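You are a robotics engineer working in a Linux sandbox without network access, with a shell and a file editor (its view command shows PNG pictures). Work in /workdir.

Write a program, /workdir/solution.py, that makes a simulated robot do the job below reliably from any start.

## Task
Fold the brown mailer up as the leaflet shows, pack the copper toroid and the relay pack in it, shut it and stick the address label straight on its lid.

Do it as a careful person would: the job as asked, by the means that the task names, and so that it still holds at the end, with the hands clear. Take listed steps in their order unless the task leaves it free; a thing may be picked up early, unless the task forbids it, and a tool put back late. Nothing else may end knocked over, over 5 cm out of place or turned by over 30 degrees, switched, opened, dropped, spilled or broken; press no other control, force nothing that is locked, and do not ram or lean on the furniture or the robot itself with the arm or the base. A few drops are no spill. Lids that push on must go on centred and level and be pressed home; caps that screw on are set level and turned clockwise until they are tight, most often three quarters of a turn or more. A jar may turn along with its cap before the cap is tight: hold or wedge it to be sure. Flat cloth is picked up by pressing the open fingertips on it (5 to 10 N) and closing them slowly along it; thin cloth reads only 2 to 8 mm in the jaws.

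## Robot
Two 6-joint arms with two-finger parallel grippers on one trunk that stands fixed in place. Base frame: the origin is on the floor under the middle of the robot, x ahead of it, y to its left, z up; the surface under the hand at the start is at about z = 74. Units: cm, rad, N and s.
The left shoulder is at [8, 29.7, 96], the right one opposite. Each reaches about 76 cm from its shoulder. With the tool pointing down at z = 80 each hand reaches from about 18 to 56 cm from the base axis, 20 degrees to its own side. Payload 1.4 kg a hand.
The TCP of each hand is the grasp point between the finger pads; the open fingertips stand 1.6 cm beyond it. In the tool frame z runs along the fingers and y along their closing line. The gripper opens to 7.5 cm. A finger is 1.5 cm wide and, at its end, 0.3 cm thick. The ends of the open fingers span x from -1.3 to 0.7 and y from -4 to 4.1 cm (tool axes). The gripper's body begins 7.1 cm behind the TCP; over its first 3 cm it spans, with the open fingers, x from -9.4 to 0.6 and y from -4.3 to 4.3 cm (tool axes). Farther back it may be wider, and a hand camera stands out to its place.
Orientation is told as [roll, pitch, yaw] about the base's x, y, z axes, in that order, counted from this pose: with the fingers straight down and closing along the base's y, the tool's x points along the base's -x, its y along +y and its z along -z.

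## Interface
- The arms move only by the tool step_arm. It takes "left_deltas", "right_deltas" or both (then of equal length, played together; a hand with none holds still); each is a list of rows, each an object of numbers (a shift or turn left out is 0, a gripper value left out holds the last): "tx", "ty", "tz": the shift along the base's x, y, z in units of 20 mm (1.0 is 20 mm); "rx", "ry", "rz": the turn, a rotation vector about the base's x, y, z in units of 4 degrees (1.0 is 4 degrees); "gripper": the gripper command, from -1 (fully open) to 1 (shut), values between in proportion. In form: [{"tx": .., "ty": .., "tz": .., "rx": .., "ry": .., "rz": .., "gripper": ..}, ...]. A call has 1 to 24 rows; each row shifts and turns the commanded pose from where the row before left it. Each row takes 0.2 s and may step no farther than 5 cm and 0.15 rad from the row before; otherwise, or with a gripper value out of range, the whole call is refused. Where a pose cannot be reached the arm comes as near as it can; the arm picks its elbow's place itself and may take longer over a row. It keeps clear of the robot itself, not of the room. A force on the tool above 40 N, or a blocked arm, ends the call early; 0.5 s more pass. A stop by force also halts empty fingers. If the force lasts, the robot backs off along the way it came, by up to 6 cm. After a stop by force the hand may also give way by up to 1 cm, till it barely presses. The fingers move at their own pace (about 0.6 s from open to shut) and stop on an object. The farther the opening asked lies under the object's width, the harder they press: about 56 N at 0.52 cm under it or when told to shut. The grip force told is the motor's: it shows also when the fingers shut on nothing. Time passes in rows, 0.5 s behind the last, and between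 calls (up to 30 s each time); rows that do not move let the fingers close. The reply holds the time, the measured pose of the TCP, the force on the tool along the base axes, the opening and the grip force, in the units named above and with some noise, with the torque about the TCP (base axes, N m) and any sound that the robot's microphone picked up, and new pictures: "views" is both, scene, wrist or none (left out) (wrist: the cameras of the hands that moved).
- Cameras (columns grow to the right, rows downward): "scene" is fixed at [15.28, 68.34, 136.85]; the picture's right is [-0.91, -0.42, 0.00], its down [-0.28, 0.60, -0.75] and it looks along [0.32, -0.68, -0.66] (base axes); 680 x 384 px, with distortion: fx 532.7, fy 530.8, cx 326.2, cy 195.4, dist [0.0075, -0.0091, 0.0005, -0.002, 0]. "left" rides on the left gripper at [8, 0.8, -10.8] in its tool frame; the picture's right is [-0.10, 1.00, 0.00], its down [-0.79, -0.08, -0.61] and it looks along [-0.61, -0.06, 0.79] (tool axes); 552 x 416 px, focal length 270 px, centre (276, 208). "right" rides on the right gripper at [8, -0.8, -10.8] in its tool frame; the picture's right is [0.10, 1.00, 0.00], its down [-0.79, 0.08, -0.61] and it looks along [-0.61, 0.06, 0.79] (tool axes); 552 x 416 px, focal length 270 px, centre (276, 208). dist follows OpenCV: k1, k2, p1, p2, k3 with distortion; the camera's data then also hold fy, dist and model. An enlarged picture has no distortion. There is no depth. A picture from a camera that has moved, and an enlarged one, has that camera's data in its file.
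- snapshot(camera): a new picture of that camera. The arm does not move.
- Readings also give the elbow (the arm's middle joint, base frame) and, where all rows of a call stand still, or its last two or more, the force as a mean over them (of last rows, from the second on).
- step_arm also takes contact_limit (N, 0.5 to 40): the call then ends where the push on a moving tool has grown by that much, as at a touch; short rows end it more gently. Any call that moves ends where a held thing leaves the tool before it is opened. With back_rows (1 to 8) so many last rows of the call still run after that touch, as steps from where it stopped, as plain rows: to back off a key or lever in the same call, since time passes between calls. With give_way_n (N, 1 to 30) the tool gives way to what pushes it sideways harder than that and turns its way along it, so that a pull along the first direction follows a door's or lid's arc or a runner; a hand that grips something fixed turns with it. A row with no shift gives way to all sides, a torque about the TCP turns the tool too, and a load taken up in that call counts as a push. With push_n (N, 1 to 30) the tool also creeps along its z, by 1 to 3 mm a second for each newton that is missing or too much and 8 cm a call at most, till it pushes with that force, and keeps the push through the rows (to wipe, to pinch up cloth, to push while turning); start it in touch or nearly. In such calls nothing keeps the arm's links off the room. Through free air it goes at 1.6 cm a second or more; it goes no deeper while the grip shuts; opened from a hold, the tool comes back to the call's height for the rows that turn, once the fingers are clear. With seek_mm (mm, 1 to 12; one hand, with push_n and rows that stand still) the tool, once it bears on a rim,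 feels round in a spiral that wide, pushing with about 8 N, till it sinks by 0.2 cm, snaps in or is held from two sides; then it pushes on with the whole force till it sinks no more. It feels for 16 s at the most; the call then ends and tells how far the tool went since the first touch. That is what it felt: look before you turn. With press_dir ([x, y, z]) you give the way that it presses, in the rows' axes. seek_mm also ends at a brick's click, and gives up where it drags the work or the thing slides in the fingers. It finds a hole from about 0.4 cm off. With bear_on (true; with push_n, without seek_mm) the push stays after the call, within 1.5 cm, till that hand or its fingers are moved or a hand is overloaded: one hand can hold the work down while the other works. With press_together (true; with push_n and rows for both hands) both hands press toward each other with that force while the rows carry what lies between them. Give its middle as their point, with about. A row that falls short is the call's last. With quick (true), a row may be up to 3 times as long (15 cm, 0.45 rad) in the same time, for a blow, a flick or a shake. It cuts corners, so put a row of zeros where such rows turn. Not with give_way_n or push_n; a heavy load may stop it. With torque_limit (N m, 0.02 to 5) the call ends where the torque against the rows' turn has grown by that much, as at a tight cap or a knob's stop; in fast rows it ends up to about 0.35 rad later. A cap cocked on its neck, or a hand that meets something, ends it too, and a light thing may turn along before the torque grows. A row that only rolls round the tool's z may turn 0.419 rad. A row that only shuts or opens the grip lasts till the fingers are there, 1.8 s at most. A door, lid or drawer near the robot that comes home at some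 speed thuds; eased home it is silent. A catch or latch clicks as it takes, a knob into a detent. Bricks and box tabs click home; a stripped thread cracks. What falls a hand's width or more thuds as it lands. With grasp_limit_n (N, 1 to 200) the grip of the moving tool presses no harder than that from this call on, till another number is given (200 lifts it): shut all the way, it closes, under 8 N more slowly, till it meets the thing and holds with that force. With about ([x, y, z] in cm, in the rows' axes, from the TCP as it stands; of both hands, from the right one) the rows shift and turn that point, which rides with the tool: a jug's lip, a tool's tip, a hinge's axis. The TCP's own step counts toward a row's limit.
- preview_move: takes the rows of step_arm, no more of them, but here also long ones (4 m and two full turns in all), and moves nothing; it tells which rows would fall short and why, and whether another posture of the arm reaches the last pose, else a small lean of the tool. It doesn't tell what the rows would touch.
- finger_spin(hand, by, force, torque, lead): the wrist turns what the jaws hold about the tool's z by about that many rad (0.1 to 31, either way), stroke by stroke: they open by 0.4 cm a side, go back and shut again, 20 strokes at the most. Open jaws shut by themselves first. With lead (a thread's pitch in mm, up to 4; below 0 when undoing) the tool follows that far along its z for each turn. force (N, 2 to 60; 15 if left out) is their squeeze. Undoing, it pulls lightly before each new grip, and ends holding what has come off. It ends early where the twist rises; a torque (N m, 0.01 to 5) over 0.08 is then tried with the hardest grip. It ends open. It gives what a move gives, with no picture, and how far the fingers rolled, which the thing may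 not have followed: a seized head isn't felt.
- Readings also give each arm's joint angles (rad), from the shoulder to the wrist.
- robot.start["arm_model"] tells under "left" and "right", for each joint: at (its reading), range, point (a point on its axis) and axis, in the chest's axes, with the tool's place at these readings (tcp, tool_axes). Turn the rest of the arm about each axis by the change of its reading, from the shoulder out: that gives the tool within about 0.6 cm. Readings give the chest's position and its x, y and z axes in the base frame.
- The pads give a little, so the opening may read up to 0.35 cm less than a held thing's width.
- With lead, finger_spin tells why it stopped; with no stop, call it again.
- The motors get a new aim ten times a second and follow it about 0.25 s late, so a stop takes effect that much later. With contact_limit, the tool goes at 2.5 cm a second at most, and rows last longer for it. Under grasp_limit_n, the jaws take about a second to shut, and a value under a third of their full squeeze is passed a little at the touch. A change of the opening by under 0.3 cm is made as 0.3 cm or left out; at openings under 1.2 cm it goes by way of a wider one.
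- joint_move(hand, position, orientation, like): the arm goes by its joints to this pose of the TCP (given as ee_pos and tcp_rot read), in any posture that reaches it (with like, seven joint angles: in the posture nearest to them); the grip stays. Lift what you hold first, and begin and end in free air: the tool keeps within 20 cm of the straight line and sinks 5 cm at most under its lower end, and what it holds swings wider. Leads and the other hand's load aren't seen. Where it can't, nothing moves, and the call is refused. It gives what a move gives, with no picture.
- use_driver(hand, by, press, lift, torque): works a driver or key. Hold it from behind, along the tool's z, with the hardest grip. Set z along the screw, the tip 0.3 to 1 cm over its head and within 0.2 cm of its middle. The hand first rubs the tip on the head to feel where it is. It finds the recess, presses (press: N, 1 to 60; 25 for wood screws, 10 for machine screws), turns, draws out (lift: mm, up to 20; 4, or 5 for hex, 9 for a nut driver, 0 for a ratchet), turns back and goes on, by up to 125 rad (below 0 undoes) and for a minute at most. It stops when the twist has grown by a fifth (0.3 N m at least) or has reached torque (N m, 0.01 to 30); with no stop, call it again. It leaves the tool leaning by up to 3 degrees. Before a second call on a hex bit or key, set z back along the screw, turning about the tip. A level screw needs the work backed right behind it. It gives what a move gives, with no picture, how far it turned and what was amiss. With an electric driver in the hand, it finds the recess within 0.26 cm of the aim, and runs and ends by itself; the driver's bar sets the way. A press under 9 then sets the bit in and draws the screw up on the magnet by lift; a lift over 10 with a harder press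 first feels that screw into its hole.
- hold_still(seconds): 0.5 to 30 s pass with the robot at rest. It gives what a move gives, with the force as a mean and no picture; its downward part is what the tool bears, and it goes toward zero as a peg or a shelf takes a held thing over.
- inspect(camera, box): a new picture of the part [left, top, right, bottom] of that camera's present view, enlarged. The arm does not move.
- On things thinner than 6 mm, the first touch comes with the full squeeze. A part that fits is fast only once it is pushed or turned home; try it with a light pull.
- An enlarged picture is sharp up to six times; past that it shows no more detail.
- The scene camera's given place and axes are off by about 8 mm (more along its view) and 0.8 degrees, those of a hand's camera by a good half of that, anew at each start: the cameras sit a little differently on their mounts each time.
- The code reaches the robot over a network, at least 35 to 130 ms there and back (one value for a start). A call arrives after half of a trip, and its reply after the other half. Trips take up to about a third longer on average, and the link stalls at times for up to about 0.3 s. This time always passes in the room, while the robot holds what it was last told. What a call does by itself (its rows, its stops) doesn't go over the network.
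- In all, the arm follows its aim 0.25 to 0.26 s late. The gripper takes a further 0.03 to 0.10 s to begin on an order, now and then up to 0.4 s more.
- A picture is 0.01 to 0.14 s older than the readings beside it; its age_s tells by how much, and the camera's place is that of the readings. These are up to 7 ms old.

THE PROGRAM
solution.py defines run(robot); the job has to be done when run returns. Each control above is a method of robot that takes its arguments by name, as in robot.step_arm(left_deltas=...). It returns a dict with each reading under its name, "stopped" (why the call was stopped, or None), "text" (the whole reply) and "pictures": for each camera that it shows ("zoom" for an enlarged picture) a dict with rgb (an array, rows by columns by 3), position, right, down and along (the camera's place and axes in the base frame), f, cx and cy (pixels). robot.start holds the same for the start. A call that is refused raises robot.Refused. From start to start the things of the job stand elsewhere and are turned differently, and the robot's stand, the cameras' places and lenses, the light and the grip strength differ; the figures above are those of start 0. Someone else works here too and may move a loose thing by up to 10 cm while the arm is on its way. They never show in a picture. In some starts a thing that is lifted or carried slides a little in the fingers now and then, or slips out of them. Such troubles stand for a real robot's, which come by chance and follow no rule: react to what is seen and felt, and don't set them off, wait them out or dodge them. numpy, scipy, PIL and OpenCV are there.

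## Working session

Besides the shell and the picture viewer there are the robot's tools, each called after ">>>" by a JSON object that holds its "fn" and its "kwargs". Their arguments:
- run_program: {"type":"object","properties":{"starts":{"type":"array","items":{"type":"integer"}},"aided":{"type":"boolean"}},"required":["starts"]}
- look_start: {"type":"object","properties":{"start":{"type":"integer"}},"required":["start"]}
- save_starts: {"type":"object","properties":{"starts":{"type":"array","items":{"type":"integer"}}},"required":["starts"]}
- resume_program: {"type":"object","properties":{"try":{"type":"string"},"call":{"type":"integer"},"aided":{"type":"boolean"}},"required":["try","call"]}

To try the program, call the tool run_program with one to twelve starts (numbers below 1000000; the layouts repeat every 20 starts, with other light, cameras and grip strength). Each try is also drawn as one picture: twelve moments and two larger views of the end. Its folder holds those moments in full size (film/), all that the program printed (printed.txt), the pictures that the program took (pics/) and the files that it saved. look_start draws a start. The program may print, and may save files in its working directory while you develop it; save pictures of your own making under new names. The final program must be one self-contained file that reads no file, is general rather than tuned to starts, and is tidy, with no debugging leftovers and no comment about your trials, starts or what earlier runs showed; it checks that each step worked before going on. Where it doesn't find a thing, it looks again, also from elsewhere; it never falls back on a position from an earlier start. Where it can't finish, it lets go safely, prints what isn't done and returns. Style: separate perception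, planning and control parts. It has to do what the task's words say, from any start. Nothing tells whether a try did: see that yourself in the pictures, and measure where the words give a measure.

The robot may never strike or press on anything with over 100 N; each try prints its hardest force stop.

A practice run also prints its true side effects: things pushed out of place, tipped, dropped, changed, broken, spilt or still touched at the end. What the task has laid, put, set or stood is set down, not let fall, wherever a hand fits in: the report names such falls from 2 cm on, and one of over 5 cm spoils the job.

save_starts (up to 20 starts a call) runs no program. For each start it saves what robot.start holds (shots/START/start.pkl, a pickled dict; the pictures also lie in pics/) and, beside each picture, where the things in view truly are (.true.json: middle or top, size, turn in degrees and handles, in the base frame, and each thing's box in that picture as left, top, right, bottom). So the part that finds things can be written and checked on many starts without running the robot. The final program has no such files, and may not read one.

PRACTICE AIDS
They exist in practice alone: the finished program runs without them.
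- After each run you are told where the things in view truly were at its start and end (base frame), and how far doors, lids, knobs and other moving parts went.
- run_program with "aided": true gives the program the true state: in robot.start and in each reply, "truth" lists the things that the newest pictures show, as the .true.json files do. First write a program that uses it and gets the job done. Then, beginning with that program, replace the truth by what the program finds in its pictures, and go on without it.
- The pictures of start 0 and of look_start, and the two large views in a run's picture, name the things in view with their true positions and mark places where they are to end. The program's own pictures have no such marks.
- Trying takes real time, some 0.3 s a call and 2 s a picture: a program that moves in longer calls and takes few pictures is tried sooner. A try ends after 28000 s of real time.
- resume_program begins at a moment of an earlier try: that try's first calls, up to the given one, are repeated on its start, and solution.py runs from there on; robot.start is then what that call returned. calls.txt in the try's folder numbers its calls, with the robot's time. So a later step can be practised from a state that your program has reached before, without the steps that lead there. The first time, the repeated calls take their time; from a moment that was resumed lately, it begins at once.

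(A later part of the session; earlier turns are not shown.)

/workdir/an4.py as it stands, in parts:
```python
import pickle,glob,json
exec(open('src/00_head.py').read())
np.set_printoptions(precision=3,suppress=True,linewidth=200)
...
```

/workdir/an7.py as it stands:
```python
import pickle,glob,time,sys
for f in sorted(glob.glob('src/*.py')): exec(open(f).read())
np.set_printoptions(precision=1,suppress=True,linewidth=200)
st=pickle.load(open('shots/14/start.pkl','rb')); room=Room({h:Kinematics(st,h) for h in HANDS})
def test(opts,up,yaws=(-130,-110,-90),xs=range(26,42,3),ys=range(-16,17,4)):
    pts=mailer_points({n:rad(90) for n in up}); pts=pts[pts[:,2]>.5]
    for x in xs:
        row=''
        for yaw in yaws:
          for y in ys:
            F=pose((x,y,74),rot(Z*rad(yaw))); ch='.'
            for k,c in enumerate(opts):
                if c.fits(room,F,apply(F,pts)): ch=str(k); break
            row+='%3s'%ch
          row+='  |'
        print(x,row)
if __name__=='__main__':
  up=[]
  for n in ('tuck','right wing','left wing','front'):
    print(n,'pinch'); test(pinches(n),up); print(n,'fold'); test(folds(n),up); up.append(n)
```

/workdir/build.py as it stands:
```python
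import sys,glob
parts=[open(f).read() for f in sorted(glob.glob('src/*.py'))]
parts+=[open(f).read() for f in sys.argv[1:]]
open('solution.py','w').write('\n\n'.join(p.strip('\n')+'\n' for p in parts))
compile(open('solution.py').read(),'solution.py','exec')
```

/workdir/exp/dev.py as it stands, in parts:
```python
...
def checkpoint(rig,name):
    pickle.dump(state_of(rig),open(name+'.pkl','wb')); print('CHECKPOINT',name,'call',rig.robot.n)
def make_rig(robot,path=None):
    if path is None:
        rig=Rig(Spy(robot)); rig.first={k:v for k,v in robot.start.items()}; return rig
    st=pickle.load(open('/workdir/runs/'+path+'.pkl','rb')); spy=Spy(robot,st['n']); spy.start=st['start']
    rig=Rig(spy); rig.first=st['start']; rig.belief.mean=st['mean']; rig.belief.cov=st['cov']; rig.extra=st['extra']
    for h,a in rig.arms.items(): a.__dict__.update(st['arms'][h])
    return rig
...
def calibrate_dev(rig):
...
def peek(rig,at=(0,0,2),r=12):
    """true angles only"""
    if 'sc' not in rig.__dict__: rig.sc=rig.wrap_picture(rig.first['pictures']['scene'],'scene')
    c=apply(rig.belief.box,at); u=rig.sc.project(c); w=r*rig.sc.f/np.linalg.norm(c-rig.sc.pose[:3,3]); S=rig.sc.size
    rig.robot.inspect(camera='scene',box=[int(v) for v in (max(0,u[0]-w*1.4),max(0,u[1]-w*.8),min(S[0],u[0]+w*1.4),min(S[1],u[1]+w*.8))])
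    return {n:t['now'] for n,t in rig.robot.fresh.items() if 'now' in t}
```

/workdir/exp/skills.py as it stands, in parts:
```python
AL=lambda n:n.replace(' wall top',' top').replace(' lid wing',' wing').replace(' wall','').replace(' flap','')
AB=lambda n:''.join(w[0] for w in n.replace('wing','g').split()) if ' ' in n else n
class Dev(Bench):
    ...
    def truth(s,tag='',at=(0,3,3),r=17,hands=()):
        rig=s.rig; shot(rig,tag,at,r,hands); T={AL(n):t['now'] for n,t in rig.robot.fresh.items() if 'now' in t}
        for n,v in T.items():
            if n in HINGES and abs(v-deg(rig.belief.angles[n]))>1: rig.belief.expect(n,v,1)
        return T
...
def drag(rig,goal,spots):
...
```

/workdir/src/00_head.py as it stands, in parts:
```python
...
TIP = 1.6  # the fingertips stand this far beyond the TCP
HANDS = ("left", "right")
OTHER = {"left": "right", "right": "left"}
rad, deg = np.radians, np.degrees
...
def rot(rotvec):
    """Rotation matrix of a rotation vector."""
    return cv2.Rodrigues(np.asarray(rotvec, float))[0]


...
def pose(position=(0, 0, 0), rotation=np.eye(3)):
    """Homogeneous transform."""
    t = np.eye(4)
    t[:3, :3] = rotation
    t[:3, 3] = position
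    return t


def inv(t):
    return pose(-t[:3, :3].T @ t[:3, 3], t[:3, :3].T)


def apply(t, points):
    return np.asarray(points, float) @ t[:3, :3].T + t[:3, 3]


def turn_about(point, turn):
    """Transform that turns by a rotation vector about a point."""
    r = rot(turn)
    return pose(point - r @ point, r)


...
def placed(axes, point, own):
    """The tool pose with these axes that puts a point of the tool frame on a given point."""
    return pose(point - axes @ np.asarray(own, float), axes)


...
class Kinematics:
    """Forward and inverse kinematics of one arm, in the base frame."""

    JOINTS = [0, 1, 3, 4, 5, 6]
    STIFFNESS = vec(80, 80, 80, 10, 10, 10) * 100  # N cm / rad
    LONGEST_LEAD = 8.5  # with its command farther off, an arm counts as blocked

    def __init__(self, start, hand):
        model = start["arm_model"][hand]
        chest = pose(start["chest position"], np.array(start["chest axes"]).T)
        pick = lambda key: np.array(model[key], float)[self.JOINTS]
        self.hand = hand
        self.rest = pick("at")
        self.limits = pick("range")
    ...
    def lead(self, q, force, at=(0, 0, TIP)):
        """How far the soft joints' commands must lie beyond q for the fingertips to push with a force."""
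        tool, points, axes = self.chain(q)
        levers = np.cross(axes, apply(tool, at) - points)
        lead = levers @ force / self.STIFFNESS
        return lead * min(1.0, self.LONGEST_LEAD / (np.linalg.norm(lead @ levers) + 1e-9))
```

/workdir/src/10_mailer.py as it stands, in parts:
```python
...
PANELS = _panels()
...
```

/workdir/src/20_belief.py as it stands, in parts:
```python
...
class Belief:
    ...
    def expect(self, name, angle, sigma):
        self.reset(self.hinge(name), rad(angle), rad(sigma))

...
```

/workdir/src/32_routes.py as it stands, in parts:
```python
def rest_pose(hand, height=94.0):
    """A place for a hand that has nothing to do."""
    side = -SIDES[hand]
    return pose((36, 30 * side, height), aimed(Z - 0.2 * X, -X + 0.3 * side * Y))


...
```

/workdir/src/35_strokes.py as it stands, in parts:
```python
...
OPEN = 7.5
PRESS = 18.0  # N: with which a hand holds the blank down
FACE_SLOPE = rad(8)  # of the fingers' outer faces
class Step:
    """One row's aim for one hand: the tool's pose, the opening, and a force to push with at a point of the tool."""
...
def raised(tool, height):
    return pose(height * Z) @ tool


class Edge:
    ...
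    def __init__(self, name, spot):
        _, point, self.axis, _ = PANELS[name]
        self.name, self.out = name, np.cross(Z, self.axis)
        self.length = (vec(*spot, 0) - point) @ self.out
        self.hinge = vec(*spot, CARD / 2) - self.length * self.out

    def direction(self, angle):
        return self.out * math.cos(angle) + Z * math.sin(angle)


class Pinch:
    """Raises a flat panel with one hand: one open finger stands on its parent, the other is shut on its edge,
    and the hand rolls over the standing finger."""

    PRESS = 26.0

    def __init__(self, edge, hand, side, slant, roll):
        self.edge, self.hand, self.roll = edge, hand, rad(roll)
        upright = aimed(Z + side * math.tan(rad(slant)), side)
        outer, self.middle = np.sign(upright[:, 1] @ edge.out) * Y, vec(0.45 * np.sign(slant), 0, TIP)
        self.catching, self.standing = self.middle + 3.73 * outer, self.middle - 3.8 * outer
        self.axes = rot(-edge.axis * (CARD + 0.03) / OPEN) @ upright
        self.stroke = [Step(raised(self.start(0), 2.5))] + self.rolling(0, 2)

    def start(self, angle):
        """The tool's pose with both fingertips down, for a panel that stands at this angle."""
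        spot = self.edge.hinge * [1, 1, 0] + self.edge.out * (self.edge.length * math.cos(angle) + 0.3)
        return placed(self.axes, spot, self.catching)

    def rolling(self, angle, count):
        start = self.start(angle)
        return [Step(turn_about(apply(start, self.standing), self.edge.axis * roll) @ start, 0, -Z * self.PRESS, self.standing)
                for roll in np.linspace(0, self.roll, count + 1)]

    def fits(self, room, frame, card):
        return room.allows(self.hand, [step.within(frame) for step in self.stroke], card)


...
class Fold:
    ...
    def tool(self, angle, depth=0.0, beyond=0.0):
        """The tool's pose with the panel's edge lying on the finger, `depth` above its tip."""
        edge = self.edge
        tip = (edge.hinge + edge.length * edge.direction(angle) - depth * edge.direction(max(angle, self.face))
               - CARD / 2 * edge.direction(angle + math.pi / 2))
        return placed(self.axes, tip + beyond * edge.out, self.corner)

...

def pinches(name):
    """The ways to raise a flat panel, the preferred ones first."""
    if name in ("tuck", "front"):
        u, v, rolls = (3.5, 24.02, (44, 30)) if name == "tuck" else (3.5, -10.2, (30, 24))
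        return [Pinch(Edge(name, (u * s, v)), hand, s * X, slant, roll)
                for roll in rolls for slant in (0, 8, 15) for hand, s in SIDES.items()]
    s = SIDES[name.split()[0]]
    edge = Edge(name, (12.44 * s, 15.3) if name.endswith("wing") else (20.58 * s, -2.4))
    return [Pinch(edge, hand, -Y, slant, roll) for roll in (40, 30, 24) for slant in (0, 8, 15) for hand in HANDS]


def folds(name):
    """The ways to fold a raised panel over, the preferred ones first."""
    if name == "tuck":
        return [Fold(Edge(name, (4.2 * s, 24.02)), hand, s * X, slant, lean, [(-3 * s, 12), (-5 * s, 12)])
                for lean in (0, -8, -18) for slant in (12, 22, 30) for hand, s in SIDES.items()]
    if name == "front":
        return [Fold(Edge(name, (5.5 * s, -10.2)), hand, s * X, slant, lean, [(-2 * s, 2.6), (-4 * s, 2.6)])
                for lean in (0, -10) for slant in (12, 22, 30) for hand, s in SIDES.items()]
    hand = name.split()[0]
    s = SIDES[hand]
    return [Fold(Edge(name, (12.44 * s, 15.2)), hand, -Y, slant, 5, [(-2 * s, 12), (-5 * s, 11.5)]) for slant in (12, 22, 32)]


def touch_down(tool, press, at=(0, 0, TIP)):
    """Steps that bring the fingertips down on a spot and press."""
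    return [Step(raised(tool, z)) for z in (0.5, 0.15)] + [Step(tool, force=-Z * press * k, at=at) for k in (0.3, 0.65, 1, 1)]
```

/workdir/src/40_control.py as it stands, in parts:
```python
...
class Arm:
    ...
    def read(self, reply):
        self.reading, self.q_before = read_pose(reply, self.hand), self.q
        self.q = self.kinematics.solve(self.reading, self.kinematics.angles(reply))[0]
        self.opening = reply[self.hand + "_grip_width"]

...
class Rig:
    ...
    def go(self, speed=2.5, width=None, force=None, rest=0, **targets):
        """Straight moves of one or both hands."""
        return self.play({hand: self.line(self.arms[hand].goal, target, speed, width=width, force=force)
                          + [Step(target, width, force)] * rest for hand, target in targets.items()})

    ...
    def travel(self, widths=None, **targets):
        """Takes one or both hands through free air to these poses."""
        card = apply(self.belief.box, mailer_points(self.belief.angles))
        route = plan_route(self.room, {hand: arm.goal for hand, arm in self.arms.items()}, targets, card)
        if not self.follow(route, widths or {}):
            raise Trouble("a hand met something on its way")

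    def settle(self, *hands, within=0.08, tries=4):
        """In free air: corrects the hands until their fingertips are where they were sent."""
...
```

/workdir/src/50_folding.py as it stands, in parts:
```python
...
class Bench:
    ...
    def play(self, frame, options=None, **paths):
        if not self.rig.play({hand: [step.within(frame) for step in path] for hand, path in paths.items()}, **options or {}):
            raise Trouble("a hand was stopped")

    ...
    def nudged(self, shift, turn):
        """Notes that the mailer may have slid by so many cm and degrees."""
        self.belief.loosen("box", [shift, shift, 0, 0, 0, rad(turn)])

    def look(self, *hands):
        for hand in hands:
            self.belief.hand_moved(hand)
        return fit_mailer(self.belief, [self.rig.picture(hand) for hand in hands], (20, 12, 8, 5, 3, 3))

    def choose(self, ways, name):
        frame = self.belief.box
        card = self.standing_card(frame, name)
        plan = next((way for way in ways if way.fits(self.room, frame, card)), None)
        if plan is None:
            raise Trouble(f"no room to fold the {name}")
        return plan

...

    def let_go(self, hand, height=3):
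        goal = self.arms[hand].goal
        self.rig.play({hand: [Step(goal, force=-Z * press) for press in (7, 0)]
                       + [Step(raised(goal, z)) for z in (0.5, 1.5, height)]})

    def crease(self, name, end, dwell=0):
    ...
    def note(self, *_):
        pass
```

View /workdir/v/a.jpg

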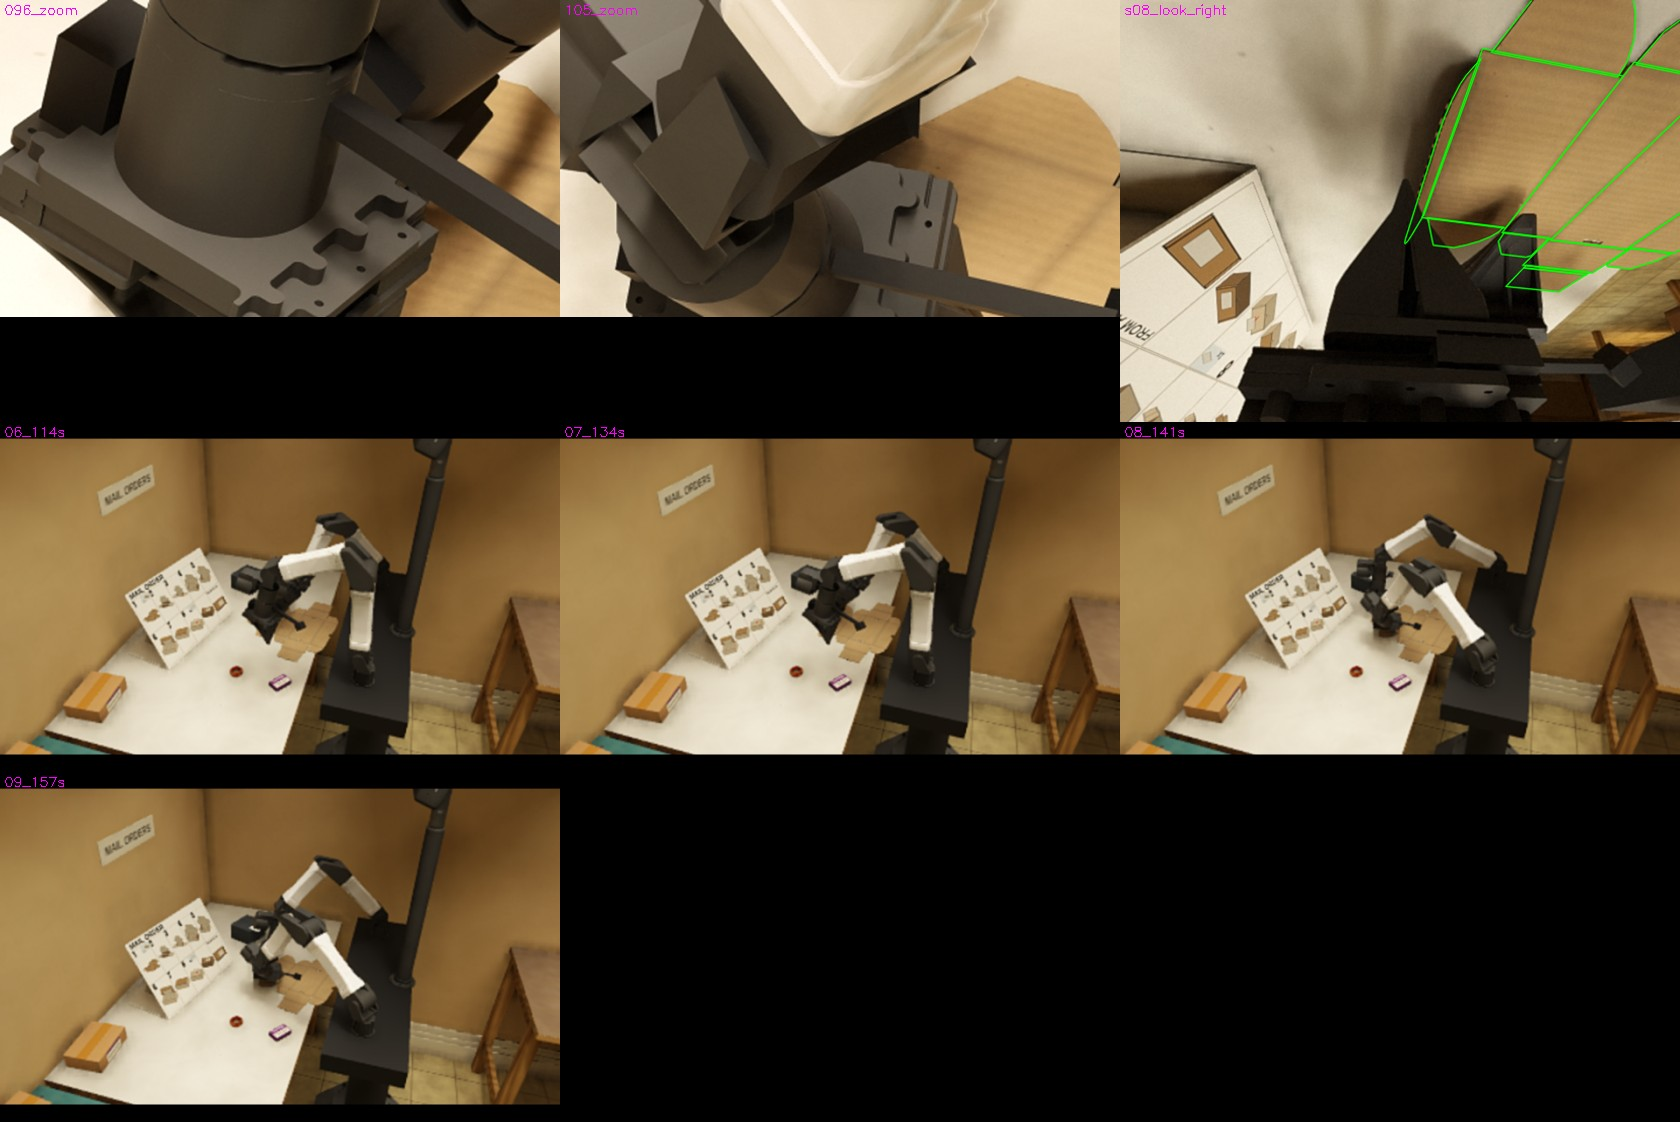

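```bash
cd /workdir && python3 - <<'EOF'
s=open('src/00_head.py').read()
s=s.replace('''    LONGEST_LEAD = 8.5''','''    FLEX = 0.14  # share of a joint's give that its reading does not show
    LONGEST_LEAD = 9.5''')
s=s.replace("lead = levers @ force / self.STIFFNESS\n","lead = levers @ force / self.STIFFNESS * (1 + self.FLEX)\n")
open('src/00_head.py','w').write(s)

s=open('src/35_strokes.py').read()
s=s.replace("    PRESS = 26.0\n","    PRESS = 21.0\n")
s=s.replace('''    def start(self, angle):
        """The tool's pose with both fingertips down, for a panel that stands at this angle."""
        spot = self.edge.hinge * [1, 1, 0] + self.edge.out * (self.edge.length * math.cos(angle) + 0.3)
        return placed(self.axes, spot, self.catching)

    def rolling(self, angle, count):
        start = self.start(angle)
        return [Step(turn_about(apply(start, self.standing), self.edge.axis * roll) @ start, 0, -Z * self.PRESS, self.standing)
                for roll in np.linspace(0, self.roll, count + 1)]
''','''    def start(self, angle, tilt=0.0):
        """The tool's pose with both fingertips down, for a panel that stands at this angle."""
        spot = self.edge.hinge * [1, 1, 0] + self.edge.out * (self.edge.length * math.cos(angle) + 0.3)
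        level = placed(self.axes, spot, self.catching)
        return turn_about(apply(level, self.middle), self.edge.axis * tilt) @ level

    def rolling(self, start, rolls, press):
        return [Step(turn_about(apply(start, self.standing), self.edge.axis * roll) @ start, 0, -Z * press, self.standing)
                for roll in rolls]
''')
s=s.replace("self.rolling(0, 2)","self.rolling(self.start(0), np.linspace(0, self.roll, 3), self.PRESS)")
s=s.replace('''        self.name, self.out = name, np.cross(Z, self.axis)
''','''        self.name, self.out = name, np.cross(Z, self.axis)
        self.moment = CREASE_MOMENT * np.ptp(PANELS[name][3] @ self.axis)
''')
s=s.replace("PRESS = 18.0  # N","CREASE_MOMENT = 0.7  # N cm, for each cm of crease\nPRESS = 20.0  # N")
s=s.replace("[(-3 * s, 12), (-5 * s, 12)]","[(-4 * s, 12.8), (-5.5 * s, 12.8)]").replace("(4.2 * s, 24.02)","(3.2 * s, 24.02)")
open('src/35_strokes.py','w').write(s)

s=open('src/50_folding.py').read()
a=s.index('    def pinch'); b=s.index('    def let_go')
s=s[:a]+'''    def tip(self, hand, frame, own=(0, 0, TIP)):
        """Where a point of the tool is, in the mailer's frame."""
        return apply(inv(frame) @ self.arms[hand].tool, own)

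    def catch_edge(self, plan, frame):
        """Levels the two fingertips by trial until shutting them catches a flat edge; returns the tool's pose."""
        hand, tilt = plan.hand, rad(-0.7)
        self.rig.go(speed=1, **{hand: frame @ raised(plan.start(0, tilt), 0.7)})
        self.rig.settle(hand, within=0.06)
        self.play(frame, **{hand: touch_down(plan.start(0, tilt), plan.PRESS, plan.middle)})
        opened = self.tip(hand, frame)
        for _ in range(8):
            step = lambda width: Step(plan.start(0, tilt), width, -Z * plan.PRESS, plan.middle)
            self.play(frame, dict(grasp_limit_n=12), **{hand: [step(6.0)] * 5})
            drift = (self.tip(hand, frame) - opened) @ plan.edge.out
            print('   tilt %.1f w %.2f f %.1f drift %.2f' % (deg(tilt), self.arms[hand].opening, self.rig.reply[hand + '_finger_force'], drift), self.rig.reply[hand + '_wrist_force'],
                  self.tip(hand, frame, plan.catching)[2].round(2), self.tip(hand, frame, plan.standing)[2].round(2))
            if self.arms[hand].opening > 6.55:
                return plan.start(0, tilt)
            tilt += rad(0.6 if drift > 0 else -0.9)
            self.play(frame, **{hand: [step(OPEN)] * 2})
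        return None

    def pinch(self, plan):
        """Raises a panel's edge with one hand."""
        hand, name, other = plan.hand, plan.edge.name, OTHER[plan.hand]
        self.rig.travel({hand: OPEN}, **{hand: self.belief.box @ raised(plan.start(0), 3.5), other: rest_pose(other)})
        self.look(hand)
        frame, angle = self.belief.box, max(self.belief.angles[name], 0)
        rolls = np.linspace(0, plan.roll, math.ceil(plan.roll / rad(2.5)) + 1)
        if angle < rad(4):
            start = self.catch_edge(plan, frame)
            self.play(frame, **{hand: plan.rolling(start, rolls[:6], plan.PRESS)})
            self.note("yield", plan, frame)
            path = plan.rolling(start, rolls[6:], plan.PRESS)
        else:
            start = plan.start(angle, rad(0.7))
            self.rig.go(speed=1, **{hand: frame @ raised(start, 0.7)})
            self.play(frame, **{hand: touch_down(start, plan.PRESS, plan.standing)})
            path = plan.rolling(start, np.r_[0, 0, 0, rolls], plan.PRESS)
        self.play(frame, dict(grasp_limit_n=8), **{hand: path})
        self.note("rolled", plan, frame)
        end = path[-1]
        self.play(frame, dict(grasp_limit_n=200), **{hand: [Step(end.target, OPEN, end.force * k, end.at) for k in (1, 1, 0.5, 0)]
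                                                     + [Step(raised(end.target, z)) for z in (0.5, 1.5, 3)]})
        self.nudged(0.4, 2)
        self.belief.expect(name, deg(angle) + 12, 8)
        self.look(hand)

    def fold_over(self, plan, end, dwell=0):
        """Pushes a raised panel over to an angle, so that its crease takes a set."""
        hand, holder, edge, frame = plan.hand, OTHER[plan.hand], plan.edge, self.belief.box
        start = self.belief.angles[edge.name]
        depth = min(plan.DEPTH, edge.length * math.sin(start) - 0.4)
        self.rig.travel(dict.fromkeys(HANDS, 0), **{hand: frame @ plan.tool(start, -1.5, 1.0), holder: frame @ raised(plan.hold, 2)})
        path = [Step(plan.tool(start, depth * k, beyond)) for k, beyond in ((0, 0.9), (1, 0.9), (1, 0.7), (1, 0.4), (1, 0.1))]
        path += [Step(plan.tool(start, depth), force=-edge.out * push) for push in (1.5, 3)]
        self.play(frame, **{hand: path, holder: [Step(raised(plan.hold, 1))] + touch_down(plan.hold, PRESS)})
        angles = np.r_[np.arange(deg(start) + 5, 55, 5), np.arange(max(60, deg(start) + 5), end, 9), end]
        extra = 0.0
        for part in np.split(angles, np.searchsorted(angles, [65, 100, 130])):
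            path = [Step(plan.tool(rad(a), depth), force=edge.direction(rad(a + 90)) * edge.moment / (edge.length - depth)
                         - edge.out * (np.interp(a, [30, 70], [3, 0]) + extra * math.sin(rad(a))) - Z * np.interp(a, [140, 175], [0, 5]))
                    for a in part]
            if path:
                self.play(frame, **{hand: path})
                lag = self.tip(hand, frame, plan.corner) - apply(path[-1].target, plan.corner)
                extra += 1.5 * (lag @ edge.out) * (part[-1] > 80)
                print('   at', part[-1], 'lag', lag @ edge.out, lag[2], {AB(AL(n)): v for n, v in peek(self.rig, edge.hinge, 12).items() if abs(v) > 1.5})
        if dwell:
            self.rig.robot.hold_still(seconds=dwell)
        self.note("folded", plan, frame)
        path = [Step(plan.tool(rad(a), depth)) for a in np.arange(end - 14, 75, -14)]
        self.play(frame, **{hand: path + [Step(pose(edge.out * 0.5 * k + Z * 0.9 * k) @ path[-1].target) for k in (1, 2, 3)]})
        self.nudged(0.2, 1)
        self.belief.expect(edge.name, 0.56 * end, 7)

'''+s[b:]
open('src/50_folding.py','w').write(s)
EOF
cat > an8.py <<'EOF'
exec(open('an7.py').read().split("if __name__")[0])
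up=[]
for n in ('right wing','left wing','tuck'):
    k=dict(xs=range(26,39,3),yaws=(-120,-105,-90))
    print(n,'pinch'); test(pinches(n),up,**k); print(n,'fold'); test(folds(n),up,**k); up.append(n)
EOF
python3 an8.py
```

```text
right wing pinch
26   1  1  1  1  3  4  2  0  0  |  1  1  1  3  5  4  2  0  0  |  1  1  1  3  5  4  0  0  0  |
29   1  1  1  3  5  4  2  0  0  |  1  1  1  3  9 11  4  2  0  |  1  1  3  5 11 17  2  2  0  |
32   1  1  3  5  7 11  4  2  0  |  1  3  5  9 11 17  4  2  2  |  1  3  5 11 17  .  4  4  2  |
35   3  3  5  9 11 17  .  4  2  |  3  5  9 11 17  .  .  4  2  |  3  5 11 17  .  .  .  4  4  |
38   5  9 11 11 17  .  .  .  4  |  5 11 11  .  .  .  .  .  4  |  5 11 17  .  .  .  .  .  .  |
right wing fold
26   0  0  0  0  0  0  0  0  0  |  0  0  0  0  0  0  0  0  0  |  0  0  0  0  0  0  0  0  1  |
29   0  0  0  0  0  0  0  0  0  |  0  0  0  0  0  0  0  0  0  |  0  0  0  0  0  0  0  1  2  |
32   0  0  0  0  0  0  0  0  0  |  0  0  0  0  0  0  0  0  1  |  0  0  0  0  0  0  1  1  2  |
35   0  0  0  0  0  0  0  0  0  |  0  0  0  0  0  0  0  1  2  |  0  0  0  0  0  1  1  2  .  |
38   .  0  0  0  0  0  0  0  2  |  0  0  0  0  0  0  1  2  .  |  0  0  0  0  1  1  2  .  .  |
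left wing pinch
26   1  1  1  1  1  4  0  0  0  |  1  1  1  3  5  4  0  0  0  |  1  1  1  5  4  2  0  0  0  |
29   1  1  1  3  5  4  2  0  0  |  1  1  3  5 10  4  2  0  0  |  1  3  3 16 10  4  2  0  0  |
32   1  1  3  5  . 10  4  2  0  |  3  3  5  .  . 10  4  2  0  |  3  5  5  . 16 10  4  2  0  |
35   3  5  .  .  .  .  4  4  2  |  5  5  .  .  .  . 10  4  2  |  5  5  .  .  . 16 10  4  2  |
38   .  .  .  .  .  .  .  .  4  |  .  .  .  .  .  .  . 10  4  |  .  .  .  .  .  . 16 10  4  |
left wing fold
26   .  2  1  0  0  0  0  0  0  |  2  1  0  0  0  0  0  0  0  |  1  0  0  0  0  0  0  0  0  |
29   .  2  2  1  0  0  0  0  0  |  2  2  1  0  0  0  0  0  0  |  2  1  0  0  0  0  0  0  0  |
32   .  .  2  1  1  0  0  0  0  |  .  2  1  1  0  0  0  0  0  |  2  1  1  0  0  0  0  0  0  |
35   .  .  .  2  1  1  1  1  0  |  .  .  2  1  1  0  0  0  0  |  .  2  1  1  0  0  0  0  0  |
38   .  .  .  2  2  2  1  1  1  |  .  .  .  2  1  1  1  0  0  |  .  .  2  1  1  0  0  0  0  |
tuck pinch
26   1  1  1  1  1  1  0  0  0  |  1  1  1  1  1  1  0  0  0  |  1  1  1  1  2  0  0  0  0  |
29   1  1  1  1  1  1  1  0  0  |  1  1  1  1  1  3  4  0  0  |  1  1  1  3  4  2  0  0  0  |
32   1  1  1  1  1  3  3  5  0  |  1  1  1  3  5  5  .  .  0  |  1  3  5  .  .  .  4  2  0  |
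35   1  1  1  1  3  5  5  .  .  |  1  3  5  5  .  .  .  .  .  |  .  .  .  .  .  .  .  .  .  |
38   3  3  3  5  5  .  .  .  .  |  .  .  .  .  .  .  .  .  .  |  .  .  .  .  .  .  .  .  .  |
tuck fold
26   5  3  3  3  3  3  3  3  2  |  .  . 16 16 10 10  2  2  2  |  5  5  5  4  4  4  4  4  4  |
29   5  3  3  3  3  3  3  3  3  |  .  .  . 16 16 16 10 10  2  |  5  5  5  5 10  4  4  4  4  |
32   5  5  3  3  3  3  3  3  3  |  .  .  .  .  . 16 16 16 10  |  5 11 11 11 10 10 10 10  4  |
35   .  5  5  5  3  3  3  5  5  |  .  .  .  .  .  .  . 16 16  | 11 11 17 17 16 16 16 10 10  |
38   .  .  5  5  5  5  5 11 17  |  .  .  .  .  .  .  .  .  .  | 17 17 17  .  .  . 16 16 16  |
```

```bash
cd /workdir && cat > exp/e29.py <<'EOF'
def run(robot):
    t=time.time()
    rig=make_rig(robot); calibrate_dev(rig); checkpoint(rig,'cal'); print('wall',time.strftime('%H:%M:%S',time.gmtime(t)),time.time()-t,rig.reply['time'])
EOF
python3 build.py exp/dev.py exp/skills.py exp/e29.py
```

```text
(no output)
```

>>> {"fn": "run_program", "kwargs": {"starts": [13,17], "aided": true}}

```text
start 13: the program ran to its end; ended at 56 s after 32 calls; force stops 0; side effects: none; picture: runs/051_start13/film.png
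truly, at the start (base frame, cm): brown mailer middle [27.1, -6.3, 74.1], turned -87.0 degrees; copper toroid middle [36.2, 21.5, 74.8], turned -39.0 degrees; brown mailer inside top [27.5, -6.3, 74.3], turned -87.0 degrees; relay pack middle [49.9, 8.3, 74.8], turned 79.0 degrees; address label middle [43.1, -32.5, 81.6], turned -77.0 degrees; brown mailer right wall top middle [27.8, -21.1, 74.1], turned to -0.0 degrees (shut 90.0, open 0.0); brown mailer right inner wall middle [27.9, -24.2, 74.1], turned to -0.0 degrees (shut 90.0, open 0.0); brown mailer right back ear middle [34.8, -16.5, 74.1], turned to 0.0 degrees (shut 90.0, open 0.0); brown mailer right outer wall middle [27.6, -18.0, 74.1], turned to -0.0 degrees (shut 90.0, open 0.0); brown mailer right lid wing middle [42.0, -15.4, 74.1], turned to 0.0 degrees (shut 90.0, open 0.0); brown mailer right front ear middle [20.4, -17.1, 74.1], turned to -0.0 degrees (shut 90.0, open 0.0); brown mailer left wall top middle [26.4, 8.4, 74.1], turned to -0.0 degrees (shut 90.0, open 0.0); label feeder middle [48.6, -31.2, 77.7], turned -77.0 degrees; brown mailer left outer wall middle [26.6, 5.3, 74.1], turned to -0.0 degrees (shut 90.0, open 0.0); brown mailer left inner wall middle [26.3, 11.5, 74.1], turned to -0.0 degrees (shut 90.0, open 0.0); brown mailer left front ear middle [19.5, 3.8, 74.1], turned to -0.0 degrees (shut 90.0, open 0.0)
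truly, at the end (base frame, cm): brown mailer middle [27.1, -6.3, 74.1], turned -87.0 degrees; copper toroid middle [36.2, 21.5, 74.8], turned -39.0 degrees; brown mailer inside top [27.5, -6.3, 74.3], turned -87.0 degrees; relay pack middle [49.9, 8.3, 74.8], turned 79.0 degrees; address label middle [43.1, -32.5, 81.6], turned -77.0 degrees; brown mailer right inner wall middle [27.9, -24.2, 74.1], turned to -0.0 degrees (shut 90.0, open 0.0); label feeder middle [48.6, -31.2, 77.7], turned -77.0 degrees; brown mailer right wall top middle [27.8, -21.1, 74.1], turned to -0.0 degrees (shut 90.0, open 0.0); brown mailer right outer wall middle [27.6, -18.0, 74.1], turned to -0.0 degrees (shut 90.0, open 0.0); brown mailer right back ear middle [34.8, -16.5, 74.1], turned to 0.0 degrees (shut 90.0, open 0.0); brown mailer right front ear middle [20.4, -17.1, 74.1], turned to -0.0 degrees (shut 90.0, open 0.0); brown mailer right lid wing middle [42.0, -15.4, 74.1], turned to 0.0 degrees (shut 90.0, open 0.0); brown mailer left inner wall middle [26.3, 11.5, 74.1], turned to -0.0 degrees (shut 90.0, open 0.0); brown mailer left wall top middle [26.4, 8.4, 74.1], turned to -0.0 degrees (shut 90.0, open 0.0); brown mailer back wall middle [34.5, -6.0, 74.1], turned to -0.0 degrees (shut 90.0, open 0.0); brown mailer left outer wall middle [26.6, 5.3, 74.1], turned to -0.0 degrees (shut 90.0, open 0.0)
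truly, parts that move: brown mailer right wall top turns from 90 (shut) to 0 (open) degrees: -0 at the start, -0 to -0 on the way, -0 at the end; brown mailer right inner wall turns from 90 (shut) to 0 (open) degrees: -0 at the start, -0 to -0 on the way, -0 at the end; brown mailer right back ear turns from 90 (shut) to 0 (open) degrees: 0 at the start, 0 to 0 on the way, 0 at the end; brown mailer right outer wall turns from 90 (shut) to 0 (open) degrees: -0 at the start, -0 to -0 on the way, -0 at the end; brown mailer right lid wing turns from 90 (shut) to 0 (open) degrees: 0 at the start, 0 to 0 on the way, 0 at the end; brown mailer right front ear turns from 90 (shut) to 0 (open) degrees: -0 at the start, -0 to -0 on the way, -0 at the end; brown mailer left wall top turns from 90 (shut) to 0 (open) degrees: -0 at the start, -0 to -0 on the way, -0 at the end; brown mailer left outer wall turns from 90 (shut) to 0 (open) degrees: -0 at the start, -0 to -0 on the way, -0 at the end
left mount shift [-0.34 -0.02  0.2 ]
left 161 track [ 0.1   0.23 -0.05 -0.23 -0.11 -0.12] innov [-0.38 -0.37  0.06] 1.76
left 166 track [-0.01  0.44 -0.49  1.07  0.63  0.5 ] innov [ 0.13  0.24 -0.06] 1.54
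left 171 track [-0.04  0.22 -0.52  0.23  0.39 -0.12] innov [-0.2   0.17 -0.12] 0.36
left 129 track [-0.04 -0.09  0.09 -0.88 -0.11  0.31] innov [ 0.05 -0.17 -0.41] 0.54
left 197 track [-0.2   0.12 -0.52  0.79  0.38  0.22] innov [-0.21 -0.17 -0.03] 0.52
left 150 track [ 0.29 -0.01  0.14 -0.7  -0.1  -0.05] innov [ 0.01  0.06 -0.01] 0.08
right mount shift [ 0.19  0.54 -0.17]
right 141 track [-0.27  0.04  0.12 -0.    0.12  0.29] innov [-0.22  0.39  0.06] 3.11
right 192 track [-0.15 -0.23 -0.21 -0.44  0.41 -0.41] innov [ 0.13 -0.11  0.17] 1.6
right 176 track [-0.06  0.13 -0.11 -0.03  0.02  0.44] innov [-0.23 -0.09 -0.04] 0.45
right 137 track [-0.17 -0.11 -0.1   0.12  0.36 -0.33] innov [ 0.09  0.26 -0.23] 0.56
right 171 track [-0.12  0.04 -0.02 -0.43 -0.01 -0.24] innov [-0.13  0.21 -0.05] 0.4
right 158 track [-0.26 -0.19 -0.14  0.1   0.42  0.36] innov [-0.01 -0.06 -0.05] 0.09
scene 213
[27.22 -6.28 74.   -0.    0.   -1.52]
CHECKPOINT cal call 32
wall 15:33:55 39.64303684234619 55.7

start 17: the program ran to its end; ended at 55 s after 32 calls; force stops 0; side effects: none; picture: runs/051_start17/film.png
truly, at the start (base frame, cm): brown mailer middle [32.1, 3.0, 74.1], turned -99.0 degrees; copper toroid middle [60.8, 12.6, 74.8], turned -39.0 degrees; brown mailer inside top [32.5, 3.0, 74.3], turned -99.0 degrees; relay pack middle [38.3, 34.7, 74.8], turned -48.0 degrees; address label middle [38.1, -37.2, 81.6], turned -107.0 degrees; brown mailer left front ear middle [26.6, 14.4, 74.1], turned to -0.0 degrees (shut 90.0, open 0.0); brown mailer left outer wall middle [33.8, 14.6, 74.1], turned to -0.0 degrees (shut 90.0, open 0.0); brown mailer left wall top middle [34.3, 17.7, 74.1], turned to -0.0 degrees (shut 90.0, open 0.0); brown mailer left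 inner wall middle [34.8, 20.7, 74.1], turned to -0.0 degrees (shut 90.0, open 0.0); brown mailer left back ear middle [40.8, 12.3, 74.1], turned to 0.0 degrees (shut 90.0, open 0.0); brown mailer front wall middle [24.9, 4.1, 74.1], turned to -0.0 degrees (shut 90.0, open 0.0); brown mailer right wall top middle [29.9, -11.6, 74.1], turned to -0.0 degrees (shut 90.0, open 0.0); brown mailer right inner wall middle [29.4, -14.6, 74.1], turned to -0.0 degrees (shut 90.0, open 0.0); brown mailer right outer wall middle [30.3, -8.5, 74.1], turned to -0.0 degrees (shut 90.0, open 0.0); brown mailer right back ear middle [37.6, -8.4, 74.1], turned to 0.0 degrees (shut 90.0, open 0.0); brown mailer back wall middle [39.4, 1.9, 74.1], turned to -0.0 degrees (shut 90.0, open 0.0)
truly, at the end (base frame, cm): brown mailer middle [32.1, 3.0, 74.1], turned -99.0 degrees; copper toroid middle [60.8, 12.6, 74.8], turned -39.0 degrees; brown mailer inside top [32.5, 3.0, 74.3], turned -99.0 degrees; relay pack middle [38.3, 34.7, 74.8], turned -48.0 degrees; address label middle [38.1, -37.2, 81.6], turned -107.0 degrees; label feeder middle [43.5, -38.9, 77.7], turned -107.0 degrees; brown mailer left inner wall middle [34.8, 20.7, 74.1], turned to -0.0 degrees (shut 90.0, open 0.0); brown mailer left wall top middle [34.3, 17.7, 74.1], turned to -0.0 degrees (shut 90.0, open 0.0); brown mailer right inner wall middle [29.4, -14.6, 74.1], turned to -0.0 degrees (shut 90.0, open 0.0); brown mailer left outer wall middle [33.8, 14.6, 74.1], turned to -0.0 degrees (shut 90.0, open 0.0); brown mailer left front ear middle [26.6, 14.4, 74.1], turned to -0.0 degrees (shut 90.0, open 0.0); brown mailer right wall top middle [29.9, -11.6, 74.1], turned to -0.0 degrees (shut 90.0, open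 0.0); brown mailer left back ear middle [40.8, 12.3, 74.1], turned to 0.0 degrees (shut 90.0, open 0.0); brown mailer right outer wall middle [30.3, -8.5, 74.1], turned to -0.0 degrees (shut 90.0, open 0.0); brown mailer right back ear middle [37.6, -8.4, 74.1], turned to 0.0 degrees (shut 90.0, open 0.0); brown mailer right lid wing middle [45.0, -8.7, 74.1], turned to 0.0 degrees (shut 90.0, open 0.0)
truly, parts that move: brown mailer left front ear turns from 90 (shut) to 0 (open) degrees: -0 at the start, -0 to -0 on the way, -0 at the end; brown mailer left outer wall turns from 90 (shut) to 0 (open) degrees: -0 at the start, -0 to -0 on the way, -0 at the end; brown mailer left wall top turns from 90 (shut) to 0 (open) degrees: -0 at the start, -0 to -0 on the way, -0 at the end; brown mailer left inner wall turns from 90 (shut) to 0 (open) degrees: -0 at the start, -0 to -0 on the way, -0 at the end; brown mailer left back ear turns from 90 (shut) to 0 (open) degrees: 0 at the start, 0 to 0 on the way, 0 at the end; brown mailer front wall turns from 90 (shut) to 0 (open) degrees: -0 at the start, -0 to -0 on the way, -0 at the end; brown mailer right wall top turns from 90 (shut) to 0 (open) degrees: -0 at the start, -0 to -0 on the way, -0 at the end; brown mailer right inner wall turns from 90 (shut) to 0 (open) degrees: -0 at the start, -0 to -0 on the way, -0 at the end
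left mount shift [-0.37 -0.11  0.32]
left 183 track [-0.3   0.04 -0.04  0.12  0.17 -0.52] innov [-0.08  0.24  0.22] 1.4
left 183 track [-0.26  0.08 -0.36  0.73  0.49  0.38] innov [-0.09  0.68 -0.45] 0.57
left 162 track [-0.12  0.01 -0.24  0.16  0.46 -0.58] innov [ 0.04  0.36 -0.17] 0.38
left 147 track [-0.05 -0.09  0.07 -0.48  0.02  0.46] innov [ 0.04 -0.01 -0.17] 0.39
left 176 track [-0.13  0.41 -0.32  0.88  0.47  0.64] innov [-0.01 -0.22 -0.  ] 0.28
left 144 track [-0.15 -0.05  0.01 -0.25  0.19 -0.47] innov [-0.05  0.03 -0.05] 0.03
right mount shift [ 0.01  0.34 -0.  ]
right 142 track [-0.36 -0.23 -0.23 -0.    0.29  0.4 ] innov [-0.03 -0.18  0.09] 3.4
right 169 track [-0.12 -0.17 -0.36 -0.49  0.6  -0.21] innov [-0.11 -0.4  -0.23] 1.5
right 168 track [-0.11 -0.21 -0.44 -0.65  0.37  0.28] innov [ 0.02 -0.02 -0.05] 0.71
right 165 track [-0.09 -0.04  0.15  0.43  0.04 -0.08] innov [ 0.04 -0.01 -0.18] 0.3
right 178 track [-0.17 -0.27 -0.5  -0.5   0.46 -0.22] innov [-0.16  0.23  0.02] 0.53
right 147 track [-0.04 -0.12  0.03  0.22  0.12  0.11] innov [-0.03 -0.06 -0.03] 0.12
scene 204
[32.05  3.   74.   -0.    0.   -1.72]
CHECKPOINT cal call 32
wall 15:33:55 38.71772360801697 55.1
```

```bash
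cd /workdir && cat > exp/e28.py <<'EOF'
def moved(b,x,y,yaw,spots=None):
    drag(b.rig,pose((x,y,74),rot(Z*rad(yaw))),spots or {'left':(-11,0),'right':(11,0)}); b.look(*HANDS)
def raise_(b,name):
    for _ in range(5):
        if b.belief.angles[name]>rad(16): return
        b.pinch(b.choose(pinches(name),name))
def run(robot):
    rig=make_rig(robot,'030_start14/dragged'); b=Dev(rig)
    moved(b,28.5,-10,-100); checkpoint(rig,'near')
    for name in ('right wing','left wing'): raise_(b,name)
    for name,end,dwell in (('tuck',178,10),('right wing',175,0),('left wing',175,0)):
        b.crease(name,end,dwell); checkpoint(rig,name.replace(' ','_'))
    moved(b,35,-4,-92)
    b.crease('front',172); b.truth('done'); checkpoint(rig,'front')
EOF
python3 build.py exp/dev.py exp/skills.py exp/e28.py
```

```text
(no output)
```

>>> {"fn": "resume_program", "kwargs": {"try": "030_start14", "call": 36, "aided": true}}

```text
start 14: the program crashed; ended at 240 s after 114 calls; force stops 0; side effects: none; picture: runs/052_start14/film.png
truly, at the start (base frame, cm): brown mailer middle [38.2, 2.4, 74.1], turned -85.0 degrees; copper toroid middle [48.5, 26.3, 74.8], turned 20.0 degrees; brown mailer inside top [38.6, 2.4, 74.3], turned -85.0 degrees; relay pack middle [32.5, 27.2, 74.8], turned -124.0 degrees; address label middle [57.9, -29.0, 81.6], turned -109.0 degrees; brown mailer left wall top middle [36.9, 17.1, 74.1], turned to -0.0 degrees (shut 90.0, open 0.0); brown mailer left inner wall middle [36.7, 20.1, 74.1], turned to -0.0 degrees (shut 90.0, open 0.0); brown mailer left outer wall middle [37.2, 14.0, 74.1], turned to -0.0 degrees (shut 90.0, open 0.0); brown mailer right front ear middle [32.0, -8.7, 74.1], turned to -0.0 degrees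 (shut 90.0, open 0.0); brown mailer left front ear middle [30.2, 12.1, 74.1], turned to -0.0 degrees (shut 90.0, open 0.0); brown mailer front wall middle [31.0, 1.7, 74.1], turned to 0.0 degrees (shut 90.0, open 0.0); brown mailer left back ear middle [44.5, 13.4, 74.1], turned to 0.0 degrees (shut 90.0, open 0.0); brown mailer right outer wall middle [39.3, -9.2, 74.1], turned to -0.0 degrees (shut 90.0, open 0.0); brown mailer right wall top middle [39.5, -12.4, 74.1], turned to -0.0 degrees (shut 90.0, open 0.0); brown mailer right inner wall middle [39.8, -15.4, 74.1], turned to -0.0 degrees (shut 90.0, open 0.0); brown mailer left lid wing middle [51.8, 13.3, 74.1], turned to 0.0 degrees (shut 90.0, open 0.0)
truly, at the end (base frame, cm): brown mailer middle [27.6, -7.0, 74.2], turned -108.0 degrees; copper toroid middle [48.5, 26.3, 74.8], turned 20.0 degrees; brown mailer inside top [27.9, -7.1, 74.3], turned -108.0 degrees; relay pack middle [32.5, 27.2, 74.8], turned -124.0 degrees; address label middle [57.9, -29.0, 81.6], turned -109.0 degrees; brown mailer left outer wall middle [31.1, 4.1, 74.2], turned to 0.0 degrees (shut 90.0, open 0.0); brown mailer right outer wall middle [24.0, -18.0, 74.2], turned to 0.1 degrees (shut 90.0, open 0.0); brown mailer left wall top middle [32.1, 7.1, 74.2], turned to 0.1 degrees (shut 90.0, open 0.0); brown mailer right wall top middle [23.0, -21.0, 74.2], turned to 0.2 degrees (shut 90.0, open 0.0); brown mailer left back ear middle [37.6, 0.8, 74.2], turned to 0.5 degrees (shut 90.0, open 0.0); brown mailer left inner wall middle [33.0, 10.0, 74.2], turned to -0.0 degrees (shut 90.0, open 0.0); brown mailer right back ear middle [31.2, -19.1, 74.2], turned to 0.7 degrees (shut 90.0, open 0.0); brown mailer right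 inner wall middle [22.1, -23.9, 74.2], turned to -0.0 degrees (shut 90.0, open 0.0); brown mailer left front ear middle [23.9, 5.2, 74.2], turned to 0.1 degrees (shut 90.0, open 0.0); brown mailer right front ear middle [17.5, -14.7, 74.2], turned to 0.1 degrees (shut 90.0, open 0.0); brown mailer back wall middle [34.6, -9.2, 74.2], turned to -0.1 degrees (shut 90.0, open 0.0)
truly, parts that move: brown mailer left wall top turns from 90 (shut) to 0 (open) degrees: -0 at the start, -0 to 0.3 on the way, 0.1 at the end; brown mailer left inner wall turns from 90 (shut) to 0 (open) degrees: -0 at the start, -0 to -0 on the way, -0 at the end; brown mailer left outer wall turns from 90 (shut) to 0 (open) degrees: -0 at the start, -0 to 0.1 on the way, 0 at the end; brown mailer right front ear turns from 90 (shut) to 0 (open) degrees: -0 at the start, -0 to 0.1 on the way, 0.1 at the end; brown mailer left front ear turns from 90 (shut) to 0 (open) degrees: -0 at the start, -0 to 0.1 on the way, 0.1 at the end; brown mailer front wall turns from 90 (shut) to 0 (open) degrees: 0 at the start, 0 to 0.1 on the way, 0.1 at the end; brown mailer left back ear turns from 90 (shut) to 0 (open) degrees: 0 at the start, 0 to 0.5 on the way, 0.5 at the end; brown mailer right outer wall turns from 90 (shut) to 0 (open) degrees: -0 at the start, -0 to 0.1 on the way, 0.1 at the end
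ight true 80.7 w 0.0 roll 0.0 up [0.21 0.   0.98] hold [-3.79 12.3   0.44]
12 look n 113 box 27.63 -7.60 -106.5 true [27.5, -7.0, 74.2] -108.0 0 lg=18/17 rg=20/20 tuck=46/46 t 203.4
CHECKPOINT tuck call 118
   at 60.0 lag -0.017140447958563954 -0.17351789794047257 {'rg': 57.3, 'lg': 18.5, 'tuck': 46.9}
   at 96.0 lag -0.10937724766023038 -0.22514958980331246 {'rg': 95.9, 'lg': 18.5, 'tuck': 46.9}
   at 123.0 lag 0.14480824723590402 -0.26420043155610795 {'rg': 122.0, 'lg': 18.5, 'tuck': 46.9}
   at 175.0 lag 0.49782256714011464 0.12297553732086408 {'rg': 172.0, 'tuck': 46.9, 'lg': 18.5}
   folded right wing right true 172.0 w 0.0 roll 0.0 up [ 0.09 -0.21  0.97] hold [-1.6  11.54  0.27]
13 look n 89 box 27.45 -7.12 -107.7 true [27.5, -7.0, 74.2] -108.0 0 lg=18/17 rbe=0/0 rg=91/90 tuck=46/46 t 220.8
CHECKPOINT right_wing call 133
   at 60.0 lag 0.8683722756002048 -0.5056057585313409 {'lg': 44.3, 'rg': 91.1, 'tuck': 46.9}
   at 96.0 lag -0.04592694177084411 0.26197340242199996 {'lg': 96.1, 'rg': 91.1, 'tuck': 46.8}
   at 123.0 lag -0.09432124384876239 0.19525430893946272 {'lg': 122.9, 'rg': 91.1, 'tuck': 46.8}
   at 175.0 lag 0.3571109996724875 0.10715430687752603 {'lg': 172.0, 'rg': 91.1, 'tuck': 46.8}
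   folded left wing left true 172.0 w 0.0 roll 0.0 up [-0.08 -0.37  0.92] hold [ 1.68 12.48  0.48]
14 look n 127 box 27.71 -6.88 -107.8 true [27.6, -7.0, 74.2] -108.0 0 lg=91/90 rbe=0/0 rg=91/90 tuck=46/45 t 236.5
CHECKPOINT left_wing call 148
   [150] right hand out of reach, approached as far as the arm can: row 1 (row 1: the arm would meet the robot's body; short by 1.4 cm and 0.017 rad)
Traceback (most recent call last):
  File "solution.py", line 1290, in run
    moved(b,35,-4,-92)
    ~~~~~^^^^^^^^^^^^^
  File "solution.py", line 1279, in moved
    drag(b.rig,pose((x,y,74),rot(Z*rad(yaw))),spots or {'left':(-11,0),'right':(11,0)}); b.look(*HANDS)
    ~~~~^^^^^^^^^^^^^^^^^^^^^^^^^^^^^^^^^^^^^^^^^^^^^^^^^^^^^^^^^^^^^^^^^^^^^^^^^^^^^^^
  File "solution.py", line 1274, in drag
    rig.play(paths)
    ~~~~~~~~^^^^^^^
  File "solution.py", line 971, in play
    if not self.send(rows, **options):
           ~~~~~~~~~^^^^^^^^^^^^^^^^^
  File "solution.py", line 951, in send
    raise Trouble("a move fell short")
<run_path>.Trouble: a move fell short
```

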